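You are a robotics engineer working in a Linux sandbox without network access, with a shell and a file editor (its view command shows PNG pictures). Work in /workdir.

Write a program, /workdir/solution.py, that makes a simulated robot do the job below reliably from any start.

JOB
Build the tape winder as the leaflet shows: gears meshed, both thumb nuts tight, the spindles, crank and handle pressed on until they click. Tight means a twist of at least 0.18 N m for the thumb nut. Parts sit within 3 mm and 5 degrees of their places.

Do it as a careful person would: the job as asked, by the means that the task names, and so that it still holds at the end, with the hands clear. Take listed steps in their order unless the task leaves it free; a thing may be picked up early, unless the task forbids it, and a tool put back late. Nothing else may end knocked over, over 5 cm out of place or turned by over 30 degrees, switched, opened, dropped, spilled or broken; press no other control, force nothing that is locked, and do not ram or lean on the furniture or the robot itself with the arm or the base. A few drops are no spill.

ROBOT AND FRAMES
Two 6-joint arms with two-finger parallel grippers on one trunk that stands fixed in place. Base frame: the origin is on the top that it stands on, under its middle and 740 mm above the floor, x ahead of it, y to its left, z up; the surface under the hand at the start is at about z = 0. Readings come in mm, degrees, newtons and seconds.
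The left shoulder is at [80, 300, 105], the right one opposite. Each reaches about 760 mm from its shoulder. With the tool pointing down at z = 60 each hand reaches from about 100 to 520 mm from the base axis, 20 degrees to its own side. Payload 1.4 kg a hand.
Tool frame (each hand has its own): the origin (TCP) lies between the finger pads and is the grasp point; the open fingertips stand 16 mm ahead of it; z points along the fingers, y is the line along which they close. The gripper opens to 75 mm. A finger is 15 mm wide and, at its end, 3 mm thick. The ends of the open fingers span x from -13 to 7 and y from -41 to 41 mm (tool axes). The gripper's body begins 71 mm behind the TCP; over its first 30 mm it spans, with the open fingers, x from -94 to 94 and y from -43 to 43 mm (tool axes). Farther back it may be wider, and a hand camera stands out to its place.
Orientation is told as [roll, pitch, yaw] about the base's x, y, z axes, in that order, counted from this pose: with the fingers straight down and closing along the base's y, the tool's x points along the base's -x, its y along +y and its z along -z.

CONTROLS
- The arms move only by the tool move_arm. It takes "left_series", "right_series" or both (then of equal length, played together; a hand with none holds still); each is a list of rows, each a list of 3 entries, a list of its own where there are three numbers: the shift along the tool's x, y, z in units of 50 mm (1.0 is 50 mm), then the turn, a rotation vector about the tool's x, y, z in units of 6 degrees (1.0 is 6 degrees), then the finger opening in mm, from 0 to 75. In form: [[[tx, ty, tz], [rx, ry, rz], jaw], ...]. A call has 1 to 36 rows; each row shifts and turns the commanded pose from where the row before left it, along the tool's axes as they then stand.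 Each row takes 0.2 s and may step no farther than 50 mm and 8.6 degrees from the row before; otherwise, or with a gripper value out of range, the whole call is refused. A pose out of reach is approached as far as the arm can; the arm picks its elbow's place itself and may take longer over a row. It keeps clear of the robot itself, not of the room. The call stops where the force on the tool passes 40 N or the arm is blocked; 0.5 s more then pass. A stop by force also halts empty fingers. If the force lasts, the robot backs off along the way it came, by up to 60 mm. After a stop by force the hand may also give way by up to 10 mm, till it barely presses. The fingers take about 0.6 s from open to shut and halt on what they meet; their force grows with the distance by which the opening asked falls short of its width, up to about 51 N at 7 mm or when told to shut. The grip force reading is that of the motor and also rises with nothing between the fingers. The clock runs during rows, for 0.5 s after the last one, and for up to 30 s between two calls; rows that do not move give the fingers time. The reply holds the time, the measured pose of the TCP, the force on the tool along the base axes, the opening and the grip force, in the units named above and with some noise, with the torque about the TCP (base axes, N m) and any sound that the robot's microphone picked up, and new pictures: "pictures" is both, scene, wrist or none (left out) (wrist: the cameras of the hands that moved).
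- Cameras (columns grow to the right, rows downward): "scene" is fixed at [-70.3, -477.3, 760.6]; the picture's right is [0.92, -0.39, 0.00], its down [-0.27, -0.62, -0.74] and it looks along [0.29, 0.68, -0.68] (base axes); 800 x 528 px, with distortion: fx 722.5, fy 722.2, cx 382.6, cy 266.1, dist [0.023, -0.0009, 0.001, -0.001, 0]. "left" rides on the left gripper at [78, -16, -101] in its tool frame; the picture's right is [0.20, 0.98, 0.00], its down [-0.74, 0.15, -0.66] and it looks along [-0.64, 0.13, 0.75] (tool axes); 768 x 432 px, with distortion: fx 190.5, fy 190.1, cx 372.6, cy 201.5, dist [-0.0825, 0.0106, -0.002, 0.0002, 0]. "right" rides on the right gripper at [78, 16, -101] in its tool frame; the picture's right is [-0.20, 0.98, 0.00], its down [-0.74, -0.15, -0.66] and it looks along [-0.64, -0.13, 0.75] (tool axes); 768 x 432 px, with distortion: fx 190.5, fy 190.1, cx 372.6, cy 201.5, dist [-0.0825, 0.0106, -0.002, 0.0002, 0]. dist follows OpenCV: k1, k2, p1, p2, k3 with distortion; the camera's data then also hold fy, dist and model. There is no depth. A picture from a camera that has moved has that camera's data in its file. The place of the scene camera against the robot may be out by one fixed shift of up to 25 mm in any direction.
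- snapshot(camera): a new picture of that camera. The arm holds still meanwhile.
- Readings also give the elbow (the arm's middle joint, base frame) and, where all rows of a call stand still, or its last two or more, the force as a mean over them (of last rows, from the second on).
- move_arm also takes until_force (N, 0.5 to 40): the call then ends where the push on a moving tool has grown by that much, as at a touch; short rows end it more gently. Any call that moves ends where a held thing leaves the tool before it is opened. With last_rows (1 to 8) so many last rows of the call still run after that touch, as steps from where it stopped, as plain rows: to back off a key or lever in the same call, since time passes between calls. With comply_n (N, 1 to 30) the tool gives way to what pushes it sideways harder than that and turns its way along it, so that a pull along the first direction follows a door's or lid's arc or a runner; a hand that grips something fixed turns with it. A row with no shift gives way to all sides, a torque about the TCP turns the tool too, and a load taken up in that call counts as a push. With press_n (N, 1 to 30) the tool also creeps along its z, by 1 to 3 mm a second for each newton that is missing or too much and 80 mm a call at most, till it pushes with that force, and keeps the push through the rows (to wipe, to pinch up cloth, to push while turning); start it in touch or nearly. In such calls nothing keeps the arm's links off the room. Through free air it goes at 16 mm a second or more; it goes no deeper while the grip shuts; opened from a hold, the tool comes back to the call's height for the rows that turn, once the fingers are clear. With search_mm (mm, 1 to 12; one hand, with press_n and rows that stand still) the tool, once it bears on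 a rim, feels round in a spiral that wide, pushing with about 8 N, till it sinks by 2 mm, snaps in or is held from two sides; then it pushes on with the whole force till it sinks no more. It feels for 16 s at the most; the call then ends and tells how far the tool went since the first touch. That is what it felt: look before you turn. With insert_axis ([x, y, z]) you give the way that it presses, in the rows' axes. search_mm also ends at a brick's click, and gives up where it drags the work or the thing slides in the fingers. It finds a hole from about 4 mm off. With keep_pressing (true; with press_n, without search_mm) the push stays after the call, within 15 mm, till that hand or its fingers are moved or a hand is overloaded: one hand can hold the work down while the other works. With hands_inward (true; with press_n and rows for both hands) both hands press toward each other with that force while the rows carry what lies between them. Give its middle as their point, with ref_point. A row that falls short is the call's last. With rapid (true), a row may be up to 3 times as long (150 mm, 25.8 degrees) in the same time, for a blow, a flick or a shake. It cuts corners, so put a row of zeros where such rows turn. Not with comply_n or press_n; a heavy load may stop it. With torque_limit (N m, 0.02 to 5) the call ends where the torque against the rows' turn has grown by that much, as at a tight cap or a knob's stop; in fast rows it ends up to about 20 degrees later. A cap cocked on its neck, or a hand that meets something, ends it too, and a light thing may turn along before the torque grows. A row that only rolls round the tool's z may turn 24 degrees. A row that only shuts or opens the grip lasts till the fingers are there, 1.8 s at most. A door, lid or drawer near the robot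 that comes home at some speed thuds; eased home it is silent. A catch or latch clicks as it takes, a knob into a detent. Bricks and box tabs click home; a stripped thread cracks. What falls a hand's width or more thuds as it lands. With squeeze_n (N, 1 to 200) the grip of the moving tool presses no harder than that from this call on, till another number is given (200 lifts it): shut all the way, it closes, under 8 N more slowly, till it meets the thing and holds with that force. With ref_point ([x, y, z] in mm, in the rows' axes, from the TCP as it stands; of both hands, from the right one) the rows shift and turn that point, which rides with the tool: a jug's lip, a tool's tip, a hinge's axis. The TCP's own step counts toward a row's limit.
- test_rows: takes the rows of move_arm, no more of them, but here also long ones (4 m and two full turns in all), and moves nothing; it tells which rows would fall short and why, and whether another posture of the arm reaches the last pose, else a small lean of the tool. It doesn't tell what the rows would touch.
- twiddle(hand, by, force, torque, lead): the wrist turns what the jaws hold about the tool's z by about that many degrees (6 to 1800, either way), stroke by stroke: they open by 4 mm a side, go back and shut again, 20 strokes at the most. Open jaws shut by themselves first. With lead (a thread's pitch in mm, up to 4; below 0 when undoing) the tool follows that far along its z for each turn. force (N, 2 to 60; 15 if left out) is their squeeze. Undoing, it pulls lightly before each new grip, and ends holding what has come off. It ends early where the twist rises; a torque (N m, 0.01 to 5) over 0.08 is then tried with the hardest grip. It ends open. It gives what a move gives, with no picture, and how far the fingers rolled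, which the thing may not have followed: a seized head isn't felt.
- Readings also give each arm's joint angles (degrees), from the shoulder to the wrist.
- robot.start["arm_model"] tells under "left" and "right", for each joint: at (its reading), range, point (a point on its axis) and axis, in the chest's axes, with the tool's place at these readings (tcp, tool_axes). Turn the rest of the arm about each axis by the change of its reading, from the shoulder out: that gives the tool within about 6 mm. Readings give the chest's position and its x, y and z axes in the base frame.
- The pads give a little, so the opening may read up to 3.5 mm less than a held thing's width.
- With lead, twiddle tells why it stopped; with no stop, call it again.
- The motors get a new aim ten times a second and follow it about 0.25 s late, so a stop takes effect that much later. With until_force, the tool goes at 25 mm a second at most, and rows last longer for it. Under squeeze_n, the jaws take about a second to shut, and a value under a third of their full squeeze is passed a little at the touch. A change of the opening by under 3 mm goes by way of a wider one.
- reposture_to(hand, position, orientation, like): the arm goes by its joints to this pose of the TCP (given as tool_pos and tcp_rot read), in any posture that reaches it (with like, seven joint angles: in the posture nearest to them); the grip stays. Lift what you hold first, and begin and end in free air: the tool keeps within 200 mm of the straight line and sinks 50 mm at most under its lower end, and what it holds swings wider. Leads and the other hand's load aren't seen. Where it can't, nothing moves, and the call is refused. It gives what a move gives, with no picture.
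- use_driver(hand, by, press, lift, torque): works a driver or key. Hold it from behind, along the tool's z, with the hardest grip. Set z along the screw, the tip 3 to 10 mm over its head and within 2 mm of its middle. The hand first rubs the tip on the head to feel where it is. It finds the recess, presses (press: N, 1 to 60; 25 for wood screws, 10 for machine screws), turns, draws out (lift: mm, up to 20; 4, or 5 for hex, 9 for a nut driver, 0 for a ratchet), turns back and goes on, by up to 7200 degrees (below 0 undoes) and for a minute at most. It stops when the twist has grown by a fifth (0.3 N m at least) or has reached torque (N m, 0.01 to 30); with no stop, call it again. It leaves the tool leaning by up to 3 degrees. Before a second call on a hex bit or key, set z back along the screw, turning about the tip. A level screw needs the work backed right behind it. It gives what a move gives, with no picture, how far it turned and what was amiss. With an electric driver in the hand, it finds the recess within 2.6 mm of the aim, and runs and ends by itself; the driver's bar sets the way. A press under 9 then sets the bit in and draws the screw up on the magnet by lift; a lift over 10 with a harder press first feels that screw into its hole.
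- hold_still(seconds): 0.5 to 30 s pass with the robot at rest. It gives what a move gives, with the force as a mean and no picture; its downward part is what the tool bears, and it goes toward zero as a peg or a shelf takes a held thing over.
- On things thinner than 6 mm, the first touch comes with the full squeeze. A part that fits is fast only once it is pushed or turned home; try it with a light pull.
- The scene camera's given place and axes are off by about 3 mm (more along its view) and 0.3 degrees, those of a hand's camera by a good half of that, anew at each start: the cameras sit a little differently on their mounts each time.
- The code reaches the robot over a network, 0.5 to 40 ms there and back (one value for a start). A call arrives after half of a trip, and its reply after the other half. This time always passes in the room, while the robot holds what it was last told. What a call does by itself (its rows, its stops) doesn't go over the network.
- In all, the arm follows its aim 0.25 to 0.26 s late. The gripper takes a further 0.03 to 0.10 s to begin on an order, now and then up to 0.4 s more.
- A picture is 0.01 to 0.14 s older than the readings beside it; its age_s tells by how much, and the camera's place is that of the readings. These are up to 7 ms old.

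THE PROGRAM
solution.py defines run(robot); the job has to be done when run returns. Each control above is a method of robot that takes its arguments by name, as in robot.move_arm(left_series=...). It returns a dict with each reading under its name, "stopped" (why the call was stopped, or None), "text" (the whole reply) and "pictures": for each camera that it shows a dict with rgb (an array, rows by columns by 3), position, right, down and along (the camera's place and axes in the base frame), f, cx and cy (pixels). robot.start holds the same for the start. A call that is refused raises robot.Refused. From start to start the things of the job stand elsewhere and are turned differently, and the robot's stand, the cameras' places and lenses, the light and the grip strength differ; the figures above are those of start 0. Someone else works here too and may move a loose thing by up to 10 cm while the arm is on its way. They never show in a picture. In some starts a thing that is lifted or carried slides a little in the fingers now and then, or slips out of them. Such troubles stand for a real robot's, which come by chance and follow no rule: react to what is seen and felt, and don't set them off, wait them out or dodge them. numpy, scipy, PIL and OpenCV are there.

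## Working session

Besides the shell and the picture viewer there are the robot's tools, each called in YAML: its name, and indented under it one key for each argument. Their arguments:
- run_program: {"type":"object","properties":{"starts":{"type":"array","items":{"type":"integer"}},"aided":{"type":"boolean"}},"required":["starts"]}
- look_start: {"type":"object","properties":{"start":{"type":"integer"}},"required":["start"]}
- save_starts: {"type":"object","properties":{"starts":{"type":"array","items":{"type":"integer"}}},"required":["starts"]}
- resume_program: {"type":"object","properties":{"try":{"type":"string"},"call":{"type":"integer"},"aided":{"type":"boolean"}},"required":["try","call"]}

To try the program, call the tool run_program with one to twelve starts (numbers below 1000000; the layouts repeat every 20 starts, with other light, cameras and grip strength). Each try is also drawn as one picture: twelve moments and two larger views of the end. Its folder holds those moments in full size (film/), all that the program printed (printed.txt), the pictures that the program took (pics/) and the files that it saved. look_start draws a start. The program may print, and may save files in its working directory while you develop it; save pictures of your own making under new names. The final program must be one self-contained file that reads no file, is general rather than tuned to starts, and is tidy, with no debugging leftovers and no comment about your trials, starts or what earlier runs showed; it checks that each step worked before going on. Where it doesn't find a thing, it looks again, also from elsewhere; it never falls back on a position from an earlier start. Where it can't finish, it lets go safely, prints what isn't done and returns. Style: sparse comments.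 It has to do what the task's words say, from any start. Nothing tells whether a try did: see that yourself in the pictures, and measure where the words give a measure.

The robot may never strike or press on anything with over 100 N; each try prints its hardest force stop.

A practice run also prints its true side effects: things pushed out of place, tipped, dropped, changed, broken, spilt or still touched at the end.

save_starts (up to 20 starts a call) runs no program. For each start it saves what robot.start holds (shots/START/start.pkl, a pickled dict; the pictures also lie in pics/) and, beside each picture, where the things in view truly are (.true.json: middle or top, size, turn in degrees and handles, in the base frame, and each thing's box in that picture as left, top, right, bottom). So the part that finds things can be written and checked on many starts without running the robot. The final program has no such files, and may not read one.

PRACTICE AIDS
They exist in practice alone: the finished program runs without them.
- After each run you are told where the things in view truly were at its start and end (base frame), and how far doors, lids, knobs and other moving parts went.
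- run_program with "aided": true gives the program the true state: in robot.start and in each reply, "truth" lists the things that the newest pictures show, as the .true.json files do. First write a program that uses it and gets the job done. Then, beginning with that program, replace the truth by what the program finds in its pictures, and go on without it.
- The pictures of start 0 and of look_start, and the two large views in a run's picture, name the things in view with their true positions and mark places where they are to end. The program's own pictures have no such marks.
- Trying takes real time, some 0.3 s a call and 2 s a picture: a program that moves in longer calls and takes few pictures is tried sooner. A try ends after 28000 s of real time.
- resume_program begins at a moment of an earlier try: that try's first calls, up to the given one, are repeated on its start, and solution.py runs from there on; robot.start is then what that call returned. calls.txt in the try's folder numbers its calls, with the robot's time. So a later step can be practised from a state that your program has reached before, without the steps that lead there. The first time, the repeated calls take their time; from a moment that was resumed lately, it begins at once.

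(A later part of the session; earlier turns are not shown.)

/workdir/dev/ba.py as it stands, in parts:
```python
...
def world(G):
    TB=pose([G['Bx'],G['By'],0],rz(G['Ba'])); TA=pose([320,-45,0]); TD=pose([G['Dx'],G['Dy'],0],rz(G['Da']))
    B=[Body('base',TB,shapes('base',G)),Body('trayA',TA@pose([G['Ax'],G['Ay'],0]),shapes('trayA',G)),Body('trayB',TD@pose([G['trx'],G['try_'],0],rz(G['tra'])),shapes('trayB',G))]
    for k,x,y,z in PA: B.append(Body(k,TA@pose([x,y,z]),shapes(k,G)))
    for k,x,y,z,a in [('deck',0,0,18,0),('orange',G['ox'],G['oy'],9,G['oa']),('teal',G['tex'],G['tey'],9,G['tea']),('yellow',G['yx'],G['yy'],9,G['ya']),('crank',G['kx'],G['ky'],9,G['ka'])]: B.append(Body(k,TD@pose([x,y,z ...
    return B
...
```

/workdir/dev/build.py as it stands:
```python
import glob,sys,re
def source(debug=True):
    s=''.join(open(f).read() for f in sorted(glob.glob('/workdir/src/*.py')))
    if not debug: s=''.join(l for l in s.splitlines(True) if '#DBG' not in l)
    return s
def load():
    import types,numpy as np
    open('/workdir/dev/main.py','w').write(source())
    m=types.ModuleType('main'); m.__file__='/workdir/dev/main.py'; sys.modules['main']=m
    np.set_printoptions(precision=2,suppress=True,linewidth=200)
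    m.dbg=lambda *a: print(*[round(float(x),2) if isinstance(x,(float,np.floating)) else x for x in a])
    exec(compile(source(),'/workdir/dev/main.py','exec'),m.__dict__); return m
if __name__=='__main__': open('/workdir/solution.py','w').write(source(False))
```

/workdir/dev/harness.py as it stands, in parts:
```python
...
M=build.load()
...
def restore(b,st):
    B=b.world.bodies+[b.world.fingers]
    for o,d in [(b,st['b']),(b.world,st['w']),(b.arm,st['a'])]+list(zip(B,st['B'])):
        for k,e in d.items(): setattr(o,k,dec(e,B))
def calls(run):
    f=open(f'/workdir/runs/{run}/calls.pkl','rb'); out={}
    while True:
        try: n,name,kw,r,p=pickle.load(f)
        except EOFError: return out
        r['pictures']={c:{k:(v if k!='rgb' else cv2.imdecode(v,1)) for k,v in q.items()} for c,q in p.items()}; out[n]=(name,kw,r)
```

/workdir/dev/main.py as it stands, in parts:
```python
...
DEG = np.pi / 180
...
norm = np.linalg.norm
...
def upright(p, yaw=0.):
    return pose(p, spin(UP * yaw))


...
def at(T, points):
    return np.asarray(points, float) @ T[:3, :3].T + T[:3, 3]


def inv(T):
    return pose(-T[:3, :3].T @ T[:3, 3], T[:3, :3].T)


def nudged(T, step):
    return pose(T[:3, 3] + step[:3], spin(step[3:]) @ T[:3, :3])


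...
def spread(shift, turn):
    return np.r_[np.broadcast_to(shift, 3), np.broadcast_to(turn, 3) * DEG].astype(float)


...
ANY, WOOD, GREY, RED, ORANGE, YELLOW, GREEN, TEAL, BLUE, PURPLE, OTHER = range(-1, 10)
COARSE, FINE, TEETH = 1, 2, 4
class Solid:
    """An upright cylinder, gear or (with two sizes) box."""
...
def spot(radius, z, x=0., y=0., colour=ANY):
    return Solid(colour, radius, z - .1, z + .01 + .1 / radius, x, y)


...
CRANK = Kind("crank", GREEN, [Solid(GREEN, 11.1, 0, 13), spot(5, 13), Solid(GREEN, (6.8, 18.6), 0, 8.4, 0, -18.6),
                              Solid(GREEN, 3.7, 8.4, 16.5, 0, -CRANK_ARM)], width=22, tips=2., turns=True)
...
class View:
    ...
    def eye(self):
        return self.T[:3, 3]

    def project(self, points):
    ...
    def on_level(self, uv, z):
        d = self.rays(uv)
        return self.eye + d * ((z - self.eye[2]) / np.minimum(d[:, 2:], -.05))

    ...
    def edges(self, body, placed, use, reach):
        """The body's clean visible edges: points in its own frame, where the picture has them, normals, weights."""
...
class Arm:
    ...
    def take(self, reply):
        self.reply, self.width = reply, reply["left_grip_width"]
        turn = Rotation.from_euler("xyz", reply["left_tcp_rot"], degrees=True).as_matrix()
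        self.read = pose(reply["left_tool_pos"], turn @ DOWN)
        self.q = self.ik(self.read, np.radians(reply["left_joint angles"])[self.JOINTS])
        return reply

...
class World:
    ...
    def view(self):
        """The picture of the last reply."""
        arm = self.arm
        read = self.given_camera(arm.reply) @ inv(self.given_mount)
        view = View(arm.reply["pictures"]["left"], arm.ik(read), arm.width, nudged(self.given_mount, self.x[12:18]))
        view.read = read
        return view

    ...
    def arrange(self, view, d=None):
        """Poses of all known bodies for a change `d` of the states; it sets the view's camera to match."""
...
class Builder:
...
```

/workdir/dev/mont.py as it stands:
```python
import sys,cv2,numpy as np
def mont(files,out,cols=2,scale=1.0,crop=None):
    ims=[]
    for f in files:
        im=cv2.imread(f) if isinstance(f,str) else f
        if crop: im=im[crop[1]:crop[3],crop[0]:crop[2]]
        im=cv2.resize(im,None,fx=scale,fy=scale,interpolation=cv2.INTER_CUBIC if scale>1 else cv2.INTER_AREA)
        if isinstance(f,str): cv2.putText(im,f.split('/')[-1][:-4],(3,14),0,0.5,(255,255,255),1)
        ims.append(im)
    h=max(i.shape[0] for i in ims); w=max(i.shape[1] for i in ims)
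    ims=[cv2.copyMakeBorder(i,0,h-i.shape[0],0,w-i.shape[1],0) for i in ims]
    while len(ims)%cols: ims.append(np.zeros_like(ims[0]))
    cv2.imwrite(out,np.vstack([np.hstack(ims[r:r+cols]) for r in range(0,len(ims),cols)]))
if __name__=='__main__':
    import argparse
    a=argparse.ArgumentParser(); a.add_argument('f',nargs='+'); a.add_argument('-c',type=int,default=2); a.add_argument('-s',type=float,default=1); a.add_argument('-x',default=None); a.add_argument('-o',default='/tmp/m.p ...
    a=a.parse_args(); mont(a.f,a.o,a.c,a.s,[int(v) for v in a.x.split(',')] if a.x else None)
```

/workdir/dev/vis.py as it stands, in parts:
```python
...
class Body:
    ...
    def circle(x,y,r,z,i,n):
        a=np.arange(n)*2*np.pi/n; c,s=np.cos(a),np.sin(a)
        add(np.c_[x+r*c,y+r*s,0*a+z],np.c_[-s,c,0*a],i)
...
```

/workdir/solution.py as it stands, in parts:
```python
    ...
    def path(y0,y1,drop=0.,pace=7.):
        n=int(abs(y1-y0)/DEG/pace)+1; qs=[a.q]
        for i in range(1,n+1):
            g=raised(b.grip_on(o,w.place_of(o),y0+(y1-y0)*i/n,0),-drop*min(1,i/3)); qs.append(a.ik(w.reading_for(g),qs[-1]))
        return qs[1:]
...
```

View /tmp/m.png

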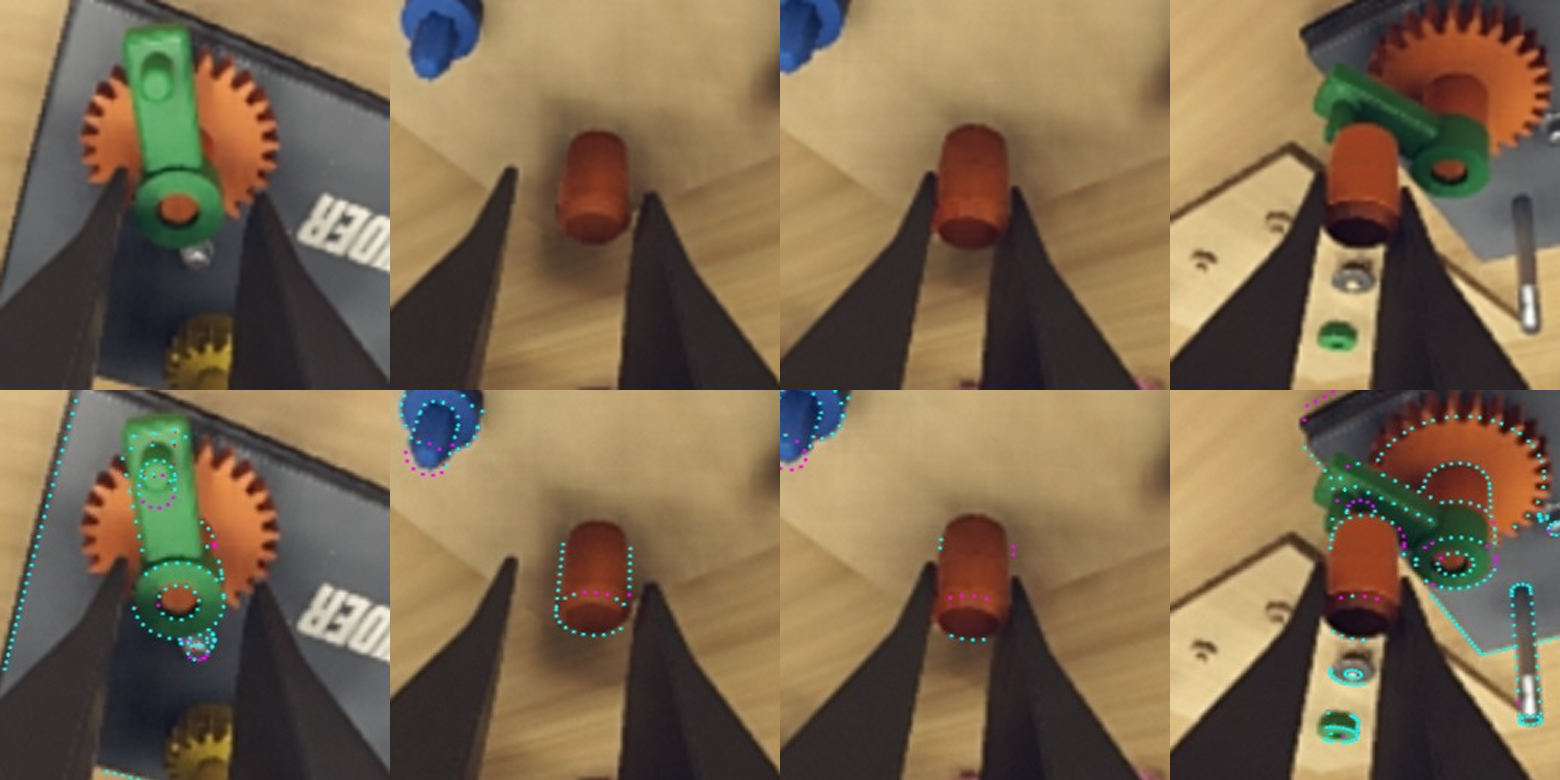

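```bash
cd /workdir; ls shots/0 shots/0/pics; python3 - <<'E'
import json,glob
seen={}
for f in sorted(glob.glob('shots/*/pics/*.true.json')):
    d=json.load(open(f))
    for t in (d if isinstance(d,list) else d.get('things',d)):
        k=t['name']
        if k not in seen: seen[k]=t; print(f,{a:b for a,b in t.items() if a!='box'})
E
python3 - <<'E'
import sys; sys.path.insert(0,'/workdir/dev')
from harness import *
from mont import mont
c=calls('007_start4')
ims=[]
for n in (78,81,83):
    im=c[n][2]['pictures']['left']['rgb'][:,:,::-1]
    ims.append(cv2.resize(im[90:230,310:440],None,fx=4,fy=4,interpolation=cv2.INTER_CUBIC))
for n in (78,81,83):
    ims.append(cv2.resize(cv2.imread(f'/workdir/runs/007_start4/ov/{n:03d}.jpg')[180:460,620:880],None,fx=2,fy=2,interpolation=cv2.INTER_CUBIC))
mont(ims,'/tmp/m.png',3)
E
```

```text
shots/0:
pics
start.pkl

shots/0/pics:
000_left.json
000_left.png
000_left.true.json
000_right.json
000_right.png
000_right.true.json
000_scene.json
000_scene.png
000_scene.true.json
shots/0/pics/000_left.true.json {'name': 'winder base', 'centre': [305.0, 200.0, 38.0], 'size': [210.0, 150.0, 75.0], 'yaw': -90.0, 'tilt': 0, 'foot_top_z': [0.0, 75.0]}
shots/0/pics/000_left.true.json {'name': 'ball bearing', 'centre': [239.0, 17.0, 19.0], 'size': [22.0, 21.0, 7.0], 'yaw': -90.0, 'tilt': 0, 'foot_top_z': [15.0, 22.0]}
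shots/0/pics/000_left.true.json {'name': 'crank gear', 'centre': [265.0, 532.0, 28.0], 'size': [56.0, 56.0, 38.0], 'yaw': -98.0, 'tilt': 0, 'foot_top_z': [9.0, 47.0]}
shots/0/pics/000_left.true.json {'name': 'double gear', 'centre': [247.0, 414.0, 23.0], 'size': [56.0, 56.0, 28.0], 'yaw': -98.0, 'tilt': 0, 'foot_top_z': [9.0, 37.0]}
shots/0/pics/000_left.true.json {'name': 'spindle gear', 'centre': [319.0, 398.0, 32.0], 'size': [36.0, 36.0, 46.0], 'yaw': -98.0, 'tilt': 0, 'foot_top_z': [9.0, 55.0]}
shots/0/pics/000_left.true.json {'name': 'cassette deck', 'centre': [397.0, 452.0, 26.0], 'size': [168.0, 54.0, 16.0], 'yaw': -98.0, 'tilt': 0, 'foot_top_z': [18.0, 34.0]}
shots/0/pics/000_left.true.json {'name': 'pillar', 'centre': [401.0, 17.0, 26.0], 'size': [16.0, 15.0, 34.0], 'yaw': -90.0, 'tilt': 0, 'foot_top_z': [9.0, 43.0]}
shots/0/pics/000_left.true.json {'name': 'washer', 'centre': [293.0, 17.0, 19.0], 'size': [24.0, 23.0, 2.0], 'yaw': -90.0, 'tilt': 0, 'foot_top_z': [18.0, 20.0]}
shots/0/pics/000_left.true.json {'name': 'thumb nut', 'centre': [347.0, 17.0, 16.0], 'size': [26.0, 25.0, 14.0], 'yaw': -90.0, 'tilt': 0, 'foot_top_z': [9.0, 23.0]}
shots/0/pics/000_left.true.json {'name': 'drive spindle', 'centre': [293.0, -107.0, 20.0], 'size': [16.0, 16.0, 21.0], 'yaw': -90.0, 'tilt': 0, 'foot_top_z': [9.0, 30.0]}
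shots/0/pics/000_left.true.json {'name': 'idler spindle', 'centre': [347.0, -107.0, 20.0], 'size': [16.0, 16.0, 21.0], 'yaw': -90.0, 'tilt': 0, 'foot_top_z': [9.0, 30.0]}
```

View /tmp/m.png

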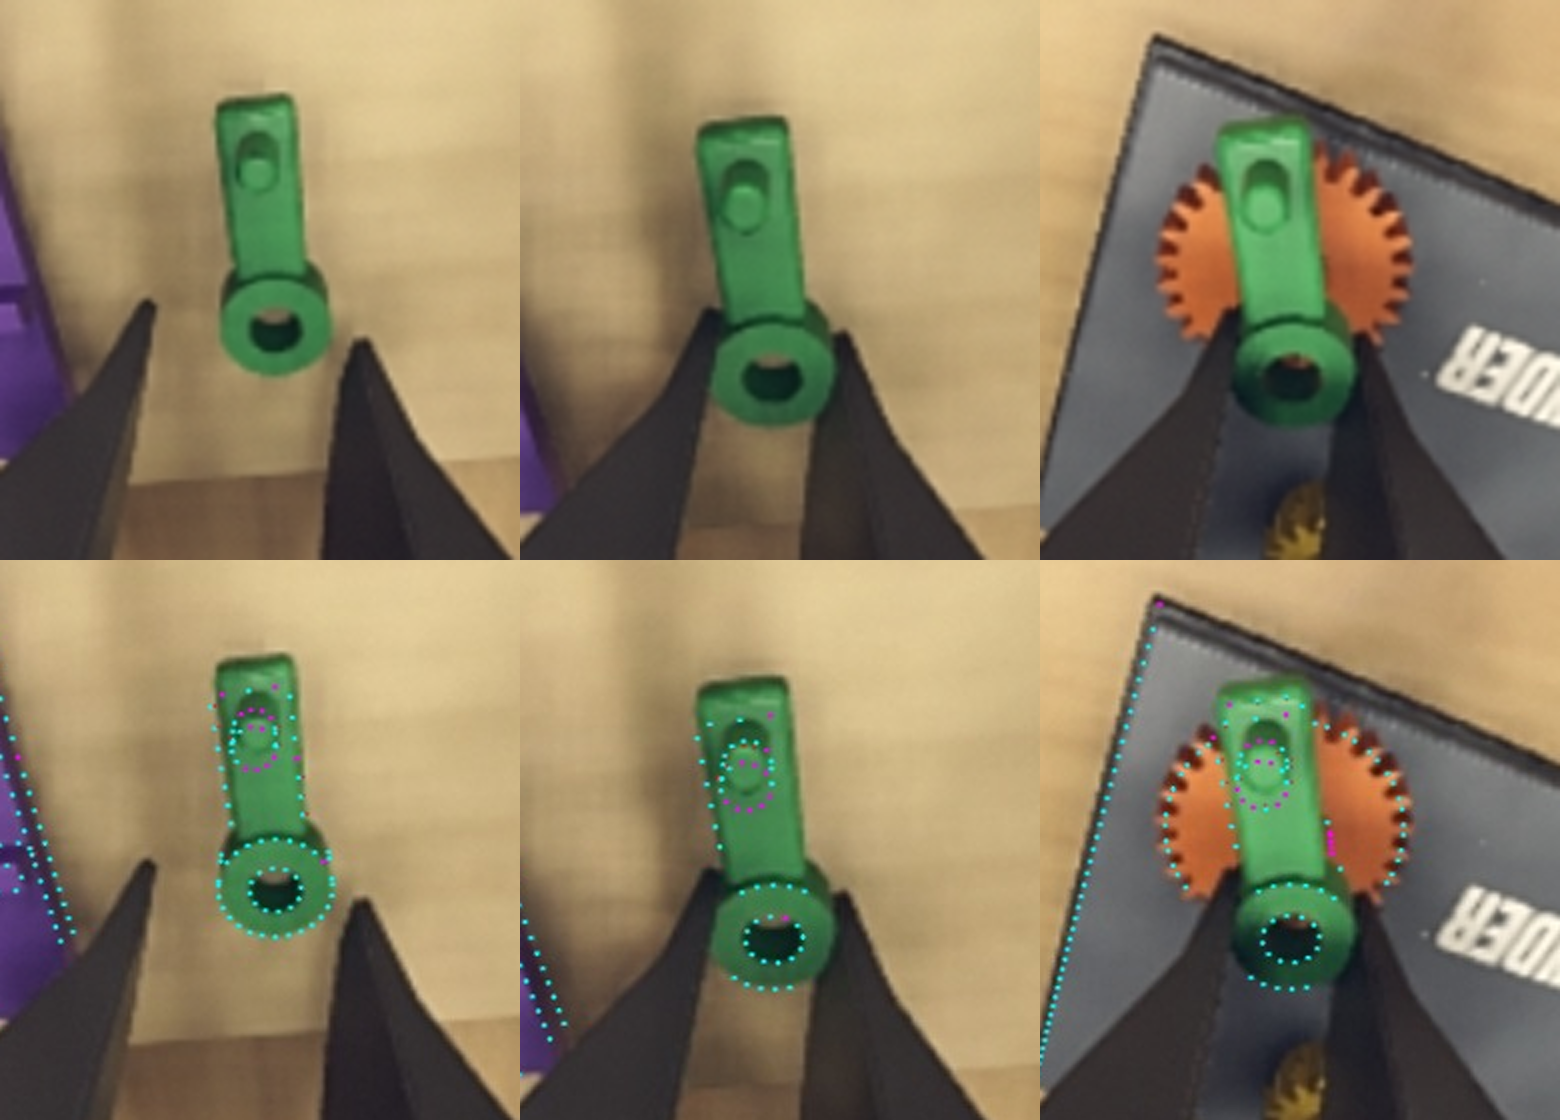

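```bash
cd /workdir; grep -l -i "crank arm\|handle\"" shots/*/pics/*.true.json | head -3; grep -h -o '"name": "[a-z ]*"' shots/*/pics/*.true.json | sort | uniq -c; cat dev/ba.py | head -70
```

```text
    180 "name": "ball bearing"
     60 "name": "cassette deck"
     60 "name": "crank gear"
     60 "name": "double gear"
     60 "name": "drive spindle"
     60 "name": "idler spindle"
    120 "name": "pillar"
     60 "name": "spindle gear"
    120 "name": "thumb nut"
    120 "name": "washer"
     60 "name": "winder base"
import sys; sys.path.insert(0,'dev')
from vis import *; from kin import *; from model import *; from mont import mont
import copy, os
L=pickle.load(open('runs/004_start4/log.pkl','rb')); K=Kin(L[0])
PA=[('bearing',-81,62,15),('bearing',-81,0,15),('bearing',-81,-62,15),('washer',-27,62,18),('washer',-27,0,18),('red',-27,-62,9),('nut',27,62,9),('nut',27,0,9),('blue',27,-62,9),('pillar',81,62,9),('pillar',81,0,9),('handle',81,-62,9)]
G.update(Bx=262,By=192,Ba=-9,Dx=374,Dy=465,Da=2,ox=-143,oy=60,oa=0,tex=-143,tey=-60,tea=0,yx=-70,yy=-65,ya=0,ka=0,tra=0,bx=74,by=104,tx=108,ty=100,try_=-3,Ax=0,Ay=0)
def world(G):
    TB=pose([G['Bx'],G['By'],0],rz(G['Ba'])); TA=pose([320,-45,0]); TD=pose([G['Dx'],G['Dy'],0],rz(G['Da']))
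    B=[Body('base',TB,shapes('base',G)),Body('trayA',TA@pose([G['Ax'],G['Ay'],0]),shapes('trayA',G)),Body('trayB',TD@pose([G['trx'],G['try_'],0],rz(G['tra'])),shapes('trayB',G))]
    for k,x,y,z in PA: B.append(Body(k,TA@pose([x,y,z]),shapes(k,G)))
    for k,x,y,z,a in [('deck',0,0,18,0),('orange',G['ox'],G['oy'],9,G['oa']),('teal',G['tex'],G['tey'],9,G['tea']),('yellow',G['yx'],G['yy'],9,G['ya']),('crank',G['kx'],G['ky'],9,G['ka'])]: B.append(Body(k,TD@pose([x,y,z],rz(a)),shapes(k,G)))
    return B
def load(f):
    V0=pickle.load(open(f,'rb')); V={}
    for i,(p,R) in V0.items():
        v=View(L[i]); v.p,v.R=p,R; V[i]=v
    return V
def pts(B,v,e):
    W=np.zeros((len(e['b']),3))
    for b in np.unique(e['b']):
        m=e['b']==b; W[m]=at(B[b].T,outline(B[b].shapes,at(inv(B[b].T),v.p),1)[0][e['ix'][m]])
    return W
def ba(V,G,keys,reach,sc,coarse=False,teeth=True,prior=3.):
    B=world(G); nk=len(keys); H=np.eye(nk)/prior**2; g=np.zeros(nk); keep=[]; tot=[]
    B2=[]
    for k in keys:
        G2=dict(G); G2[k]+=.01; W2=world(G2); ch=[b for b in range(len(B)) if W2[b].shapes!=B[b].shapes or not np.array_equal(W2[b].T,B[b].T)]; B2.append((W2,ch))
    for i,v in V.items():
        e=edges(v,B,range(len(B)),reach,coarse=coarse)
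        if not teeth:
            m=np.array([B[b].shapes[s][0]!='gear' for b,s in zip(e['b'],e['sh'])]); e={k:a[m] for k,a in e.items()}
        r=e['off']; gw=jac(v,e['W'],e['n']); Jc=-np.c_[gw,np.cross(e['W']-v.p,gw)]; Jm=np.zeros((len(r),nk))
        for k,(W2,ch) in enumerate(B2):
            m=np.isin(e['b'],ch)
            if m.any(): Jm[m,k]=((pts(W2,v,dict(b=e['b'][m],ix=e['ix'][m]))-e['W'][m])*gw[m]).sum(1)*100
        w=np.minimum(e['st']/15,1)/(1+(r/sc)**2)/sc**2
        A=Jc.T@(Jc*w[:,None])+np.diag([.1]*3+[3000]*3); C=Jc.T@(Jm*w[:,None]); a=Jc.T@(w*r); Ai=np.linalg.inv(A)
        H+=Jm.T@(Jm*w[:,None])-C.T@Ai@C; g+=Jm.T@(w*r)-C.T@Ai@a; keep.append((v,Ai,C,a)); tot.append(r)
    x=np.linalg.solve(H,g)
    for k,d in zip(keys,x): G[k]+=d
    for v,Ai,C,a in keep:
        d=Ai@(a-C@x); v.p=v.p+d[:3]; v.R=rv(d[3:])@v.R
    r=np.concatenate(tot); print(reach,len(r),np.median(np.abs(r)).round(3),np.abs(x).max().round(2),flush=True)
    return dict(zip(keys,np.sqrt(np.diag(np.linalg.inv(H)))))
def save(V,G): pickle.dump({i:(v.p,v.R) for i,v in V.items()},open('/tmp/V2.pkl','wb')); pickle.dump(G,open('/tmp/G.pkl','wb'))
if __name__=='__main__':
    V=load('/tmp/V.pkl'); V.pop(28)
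    poses='Bx By Ba Dx Dy Da ox oy tex tey yx yy kx ky trx try_ tx ty'.split()
    for r,sc in ((5,2),(4,1.5),(3,1)): ba(V,G,poses+['bx','by','bz','mz'],r,sc,teeth=False)
    keys=[k for k in G if k not in 'oa tea ya c_r c_h t_r t_h y_r y_h t_z0 y_z0 k_z0 dx dy'.split()]
    for r,sc in ((3,1),(3,.8),(2,.6),(2,.5),(2,.5),(1.5,.4),(1.5,.4)): s=ba(V,G,keys,r,sc,teeth=False,prior=.5)
    print(' '.join(f'{k}={G[k]:.2f}' for k in keys)); save(V,G)
```

```bash
cd /workdir; cat > dev/off.py <<'E'
import sys; sys.path.insert(0,'/workdir/dev')
from harness import *
import harness
from mont import mont
class Fake:
    def __init__(s,start): s.start=start; s.Refused=Exception
def at_ck(run,ck,n=None,C={}):
    if run not in C: C[run]=calls(run)
    st=pickle.load(open(f'/workdir/runs/{run}/ck/{ck:03d}.pkl','rb'))
    b=M.Builder(Fake(st['start'])); restore(b,st)
    v=None
    if n: b.arm.take(C[run][n][2]); v=b.world.view(); v.placed=b.world.arrange(v)
    return b,v
M.dbg_view=lambda *a:None
E
python3 - <<'E'
import sys; sys.path.insert(0,'/workdir/dev')
from off import *
b,v=at_ck('007_start4',84,83); o=b.held; T=v.placed[o]
v.T=M.inv(T)@v.T
px=lambda x,y:np.array([[(x-1040+.5)/4-.5+310,(y+.5)/4-.5+90]])
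print('eye',v.eye)
for name,p,zs in [('foot far',(1264,159),(8,8.4)),('foot L',(1240,182),(8,)),('foot R',(1288,182),(8,)),('top c',(1264,207),(16,18,20)),('top near',(1264,226),(16,18,20)),('top far',(1264,189),(16,18,20)),('top L',(1244,207),(16,20)),('top R',(1285,207),(16,20)),('cham near',(1264,234),(15,17,19)),('end top',(1264,133),(8,)),('end bot',(1264,117),(0,1)),('side L',(1228,230),(8,)),('side R',(1312,230),(8,))]:
    print(name,[v.on_level(px(*p),z)[0].round(1).tolist() for z in zs])
C=calls('007_start4'); ims=[]
for ck,n in [(6,4),(6,5),(45,34),(59,46),(106,104)]:
    b,v=at_ck('007_start4',ck,n); o=b.world.bodies[5]; T=v.placed[o]
    c=v.project(M.at(T,[[0,-15,8]]))[0].round().astype(int); print(n,c,M.at(M.inv(T),v.eye))
    x0,y0=np.maximum(c-35,0); im=cv2.resize(np.ascontiguousarray(v.rgb[y0:y0+70,x0:x0+70,::-1]),None,fx=7,fy=7,interpolation=cv2.INTER_CUBIC)
    for p,col in [([0,-32,8],(255,255,255)),([0,-32,16],(255,0,255)),([0,-32,20],(255,255,0)),([0,0,13],(0,0,255)),([7,-40,8],(0,255,255)),([-7,-40,8],(0,255,255))]:
        u=(v.project(M.at(T,[p]))[0]-[x0,y0]+.5)*7-.5; cv2.circle(im,tuple(u.round().astype(int)),2,col,-1)
    ims.append(im)
mont(ims,'/tmp/m.png',3)
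E
```

```text
eye [-10.44 -76.18 121.25]
foot far [[-1.2, -36.8, 8.0], [-1.3, -37.0, 8.4]]
foot L [[2.9, -33.9, 8.0]]
foot R [[-4.3, -32.8, 8.0]]
top c [[-0.8, -32.7, 16.0], [-0.9, -33.5, 18.0], [-1.1, -34.4, 20.0]]
top near [[-0.3, -29.8, 16.0], [-0.5, -30.7, 18.0], [-0.7, -31.6, 20.0]]
top far [[-1.2, -35.4, 16.0], [-1.4, -36.1, 18.0], [-1.5, -36.9, 20.0]]
top L [[2.1, -33.1, 16.0], [1.6, -34.8, 20.0]]
top R [[-3.8, -32.3, 16.0], [-4.0, -33.9, 20.0]]
cham near [[0.0, -28.1, 15.0], [-0.2, -29.0, 17.0], [-0.4, -29.9, 19.0]]
end top [[-1.8, -40.6, 8.0]]
end bot [[-1.6, -40.5, 0.0], [-1.7, -40.8, 1.0]]
side L [[6.2, -26.5, 8.0]]
side R [[-6.9, -24.6, 8.0]]
4 [395 268] [ -62.88 -400.38  213.58]
5 [403 157] [ -79.97 -109.18  208.32]
34 [459 197] [ -70.87 -164.56  168.91]
46 [301 173] [-111.36  -63.64  160.86]
104 [390 157] [-102.48  -74.12  116.28]
```

View /tmp/m.png

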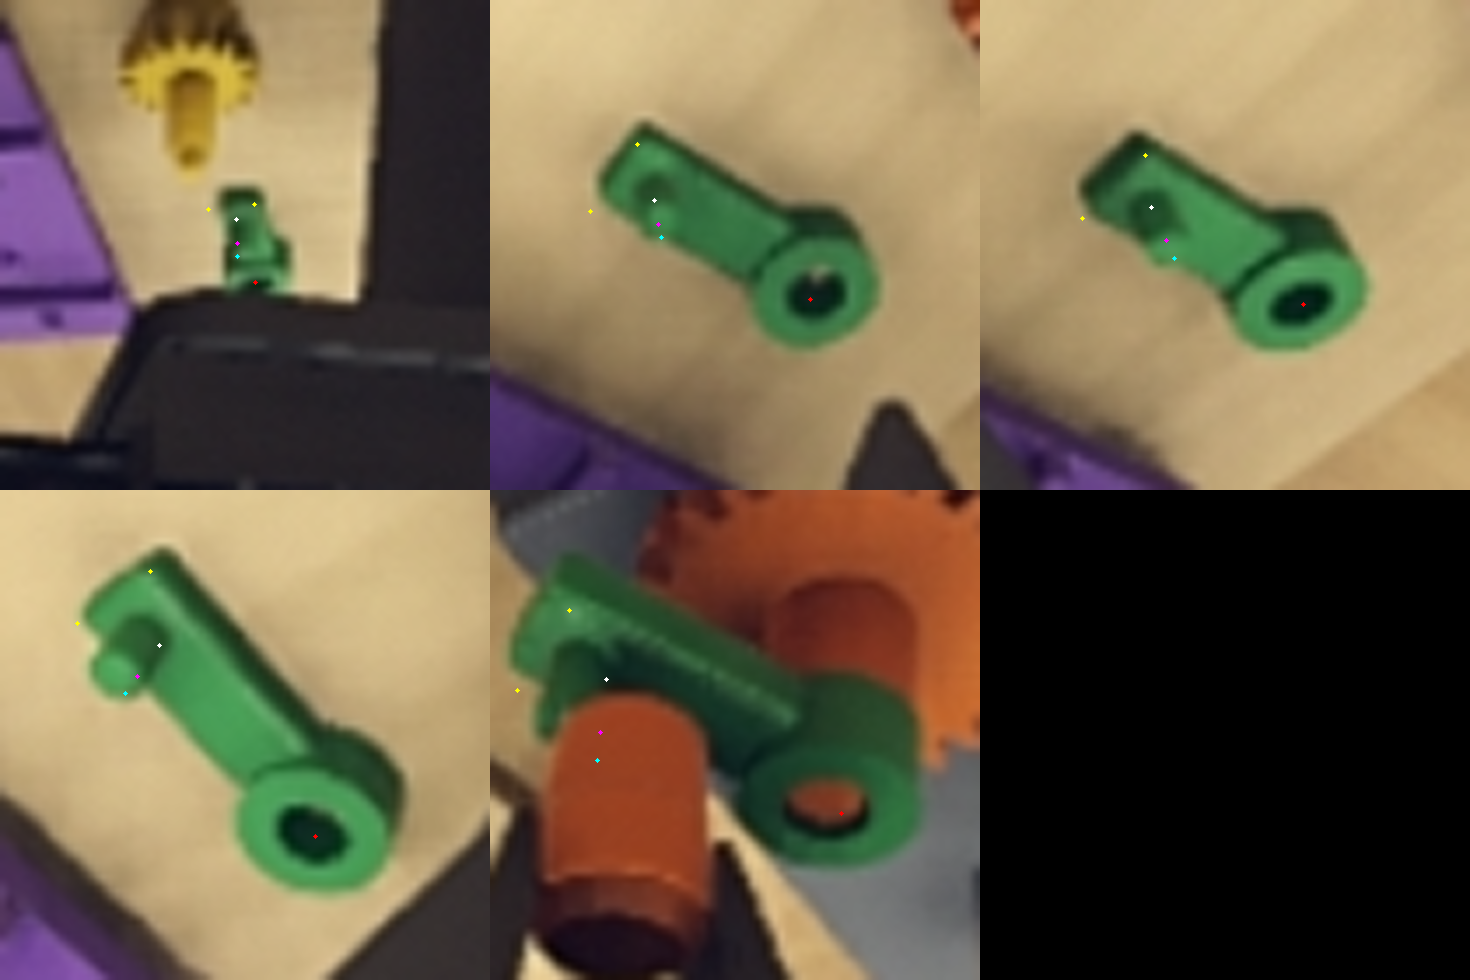

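```bash
cd /workdir; cat > dev/shape.py <<'E'
import sys; sys.path.insert(0,'/workdir/dev')
from off import *
from main import *
def deriv(kind,local):
    """d point / d (x,y,sx,sy,z0,z1) for each solid"""
    S=kind.solids; D=np.zeros((len(local),3,len(S)*6))
    for j,p in enumerate(local):
        best=(1e9,)
        for i,s in enumerate(S):
            d=p[:2]-[s.x,s.y]
            e=abs(norm(d)-s.size) if s.round else abs((np.abs(d)-s.size).max())
            e+=max(0,s.z0-p[2],p[2]-s.z1); best=min(best,(e,i))
        i=best[1]; s=S[i]; d=p[:2]-[s.x,s.y]; k=i*6
        D[j,0,k]=D[j,1,k+1]=1
        if s.round: D[j,:2,k+2]=d/norm(d)
        else:
            a=np.argmax(np.abs(d)-s.size); D[j,a,k+2+a]=np.sign(d[a])
        if abs(p[2]-s.z1)<1e-6: D[j,2,k+5]=1
        elif abs(p[2]-s.z0)<1e-6: D[j,2,k+4]=1
    return D
def refine(kind,views,free,stages=((4,1.5),(3,1.),(2,.7),(1.5,.5),(1.2,.4),(1.2,.4)),prior=(1.,3.)):
    """views: (view, placed, body). free: list of lists of (solid, param) tied together; params x y r sy z0 z1"""
    names='x y r sy z0 z1'.split(); A=np.zeros((len(kind.solids)*6,len(free)))
    for c,g in enumerate(free):
        for t in g: A[t[0]*6+names.index(t[1]),c]=t[2] if len(t)>2 else 1
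    acc=[np.zeros(6) for _ in views]
    for reach,sc in stages:
        H=np.eye(len(free))/1.5**2; g=np.zeros(len(free)); keep=[]; res=[]
        for (v,pl,o),d0 in zip(views,acc):
            e=v.edges(o,pl,FINE,reach)
            if e is None or len(e[0])<8: continue
            local,uv,n,wt=e; T=pl[o]; P=at(T,local); seen=v.project(P); r=((uv-seen)*n).sum(1)
            gw=np.stack([((v.project(P+x*.01)-seen)*n).sum(1)*100 for x in np.eye(3)],1)
            Jc=np.c_[gw,np.cross(P-T[:3,3],gw)]; Jm=np.einsum('ni,nik->nk',gw@T[:3,:3],deriv(kind,local))@A
            w=wt/(sc**2+r**2); L=np.diag(1/spread(prior[0],(.7,.7,prior[1]))**2)*4
            Ai=np.linalg.inv(Jc.T@(Jc*w[:,None])+L); C=Jc.T@(Jm*w[:,None]); a=Jc.T@(w*r)-L@d0
            H+=Jm.T@(Jm*w[:,None])-C.T@Ai@C; g+=Jm.T@(w*r)-C.T@Ai@a; keep.append((pl,o,Ai,C,a,d0)); res.append(r)
        x=np.linalg.solve(H,g); dx=(A@x).reshape(-1,6)
        for s,d in zip(kind.solids,dx):
            flat=s.z1-s.z0<.2
            s.x+=d[0]; s.y+=d[1]; s.size=s.size+d[2] if s.round else (s.size[0]+d[2],s.size[1]+d[3]); s.z0+=d[5] if flat else d[4]; s.z1+=d[5]
        for pl,o,Ai,C,a,d0 in keep: d=Ai@(a-C@x); d0+=d; pl[o]=nudged(pl[o],d)
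    r=np.concatenate(res); print(kind.name,len(keep),'views',len(r),np.median(np.abs(r)).round(2),'sd',np.sqrt(np.diag(np.linalg.inv(H))))
    for s in kind.solids: print('  ',np.round(s.size,2),round(s.z0,2),round(s.z1,2),round(s.x,2),round(s.y,2))
def sheet(views,cols=4,half=38,z=5):
    ims=[]
    for v,pl,o in views:
        c=v.project(at(pl[o],[o.kind.middle]))[0].round().astype(int); x0,y0=np.maximum(c-half,0)
        im=cv2.resize(np.ascontiguousarray(v.rgb[y0:y0+2*half,x0:x0+2*half,::-1]),None,fx=z,fy=z,interpolation=cv2.INTER_CUBIC)
        e=v.edges(o,pl,FINE,1.2)
        if e is not None:
            u=v.project(at(pl[o],e[0])); ok=(np.abs(((e[1]-u)*e[2]).sum(1))<.7)&(e[3]>.2)
            for p,k in zip((u-[x0,y0]+.5)*z-.5,ok): cv2.circle(im,tuple(p.round().astype(int)),1,(255,255,0) if k else (255,0,255),-1)
        ims.append(im)
    mont(ims,'/tmp/m.png',cols)
E
python3 - <<'E'
import sys; sys.path.insert(0,'/workdir/dev')
from shape import *
CRANK.solids[:]=[Solid(GREEN, 11.1, 0, 13), spot(5, 13), Solid(GREEN, (6.8, 20.3), 0, 8.2, 0, -20.3),Solid(GREEN, 3.8, 8.2, 18.5, 0, -33.3),spot(2.9,19.5,0,-33.3,GREEN)]
V=[]
for ck,n in [(6,5),(45,34),(59,46),(59,52),(77,78),(77,81),(84,83),(92,92),(106,104)]:
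    b,v=at_ck('007_start4',ck,n); o=b.world.bodies[5]
    if n==104: v.placed[o]=v.placed[o]@upright((0,0,0),-4*DEG)
    V.append((v,v.placed,o))
refine(CRANK,V,[[(0,'r')],[(0,'z1'),(1,'z1')],[(1,'r')],[(2,'r')],[(2,'sy'),(2,'y',-1)],[(2,'z1'),(3,'z0')],[(3,'r')],[(3,'y'),(4,'y')],[(3,'z1')],[(4,'r')],[(4,'z1')]])
sheet(V[1:])
E
```

```text
crank 9 views 572 0.17 sd [0.04 0.17 0.04 0.04 1.5  0.25 0.04 0.12 1.5  0.47 0.66]
   11.01 0.0 12.64 0.0 0.0
   5.25 12.54 12.67 0.0 0.0
   [ 6.97 22.33] 0.0 8.3 0.0 -22.33
   3.53 8.3 18.65 0.0 -33.74
   2.84 19.49 19.64 0.0 -33.74
```

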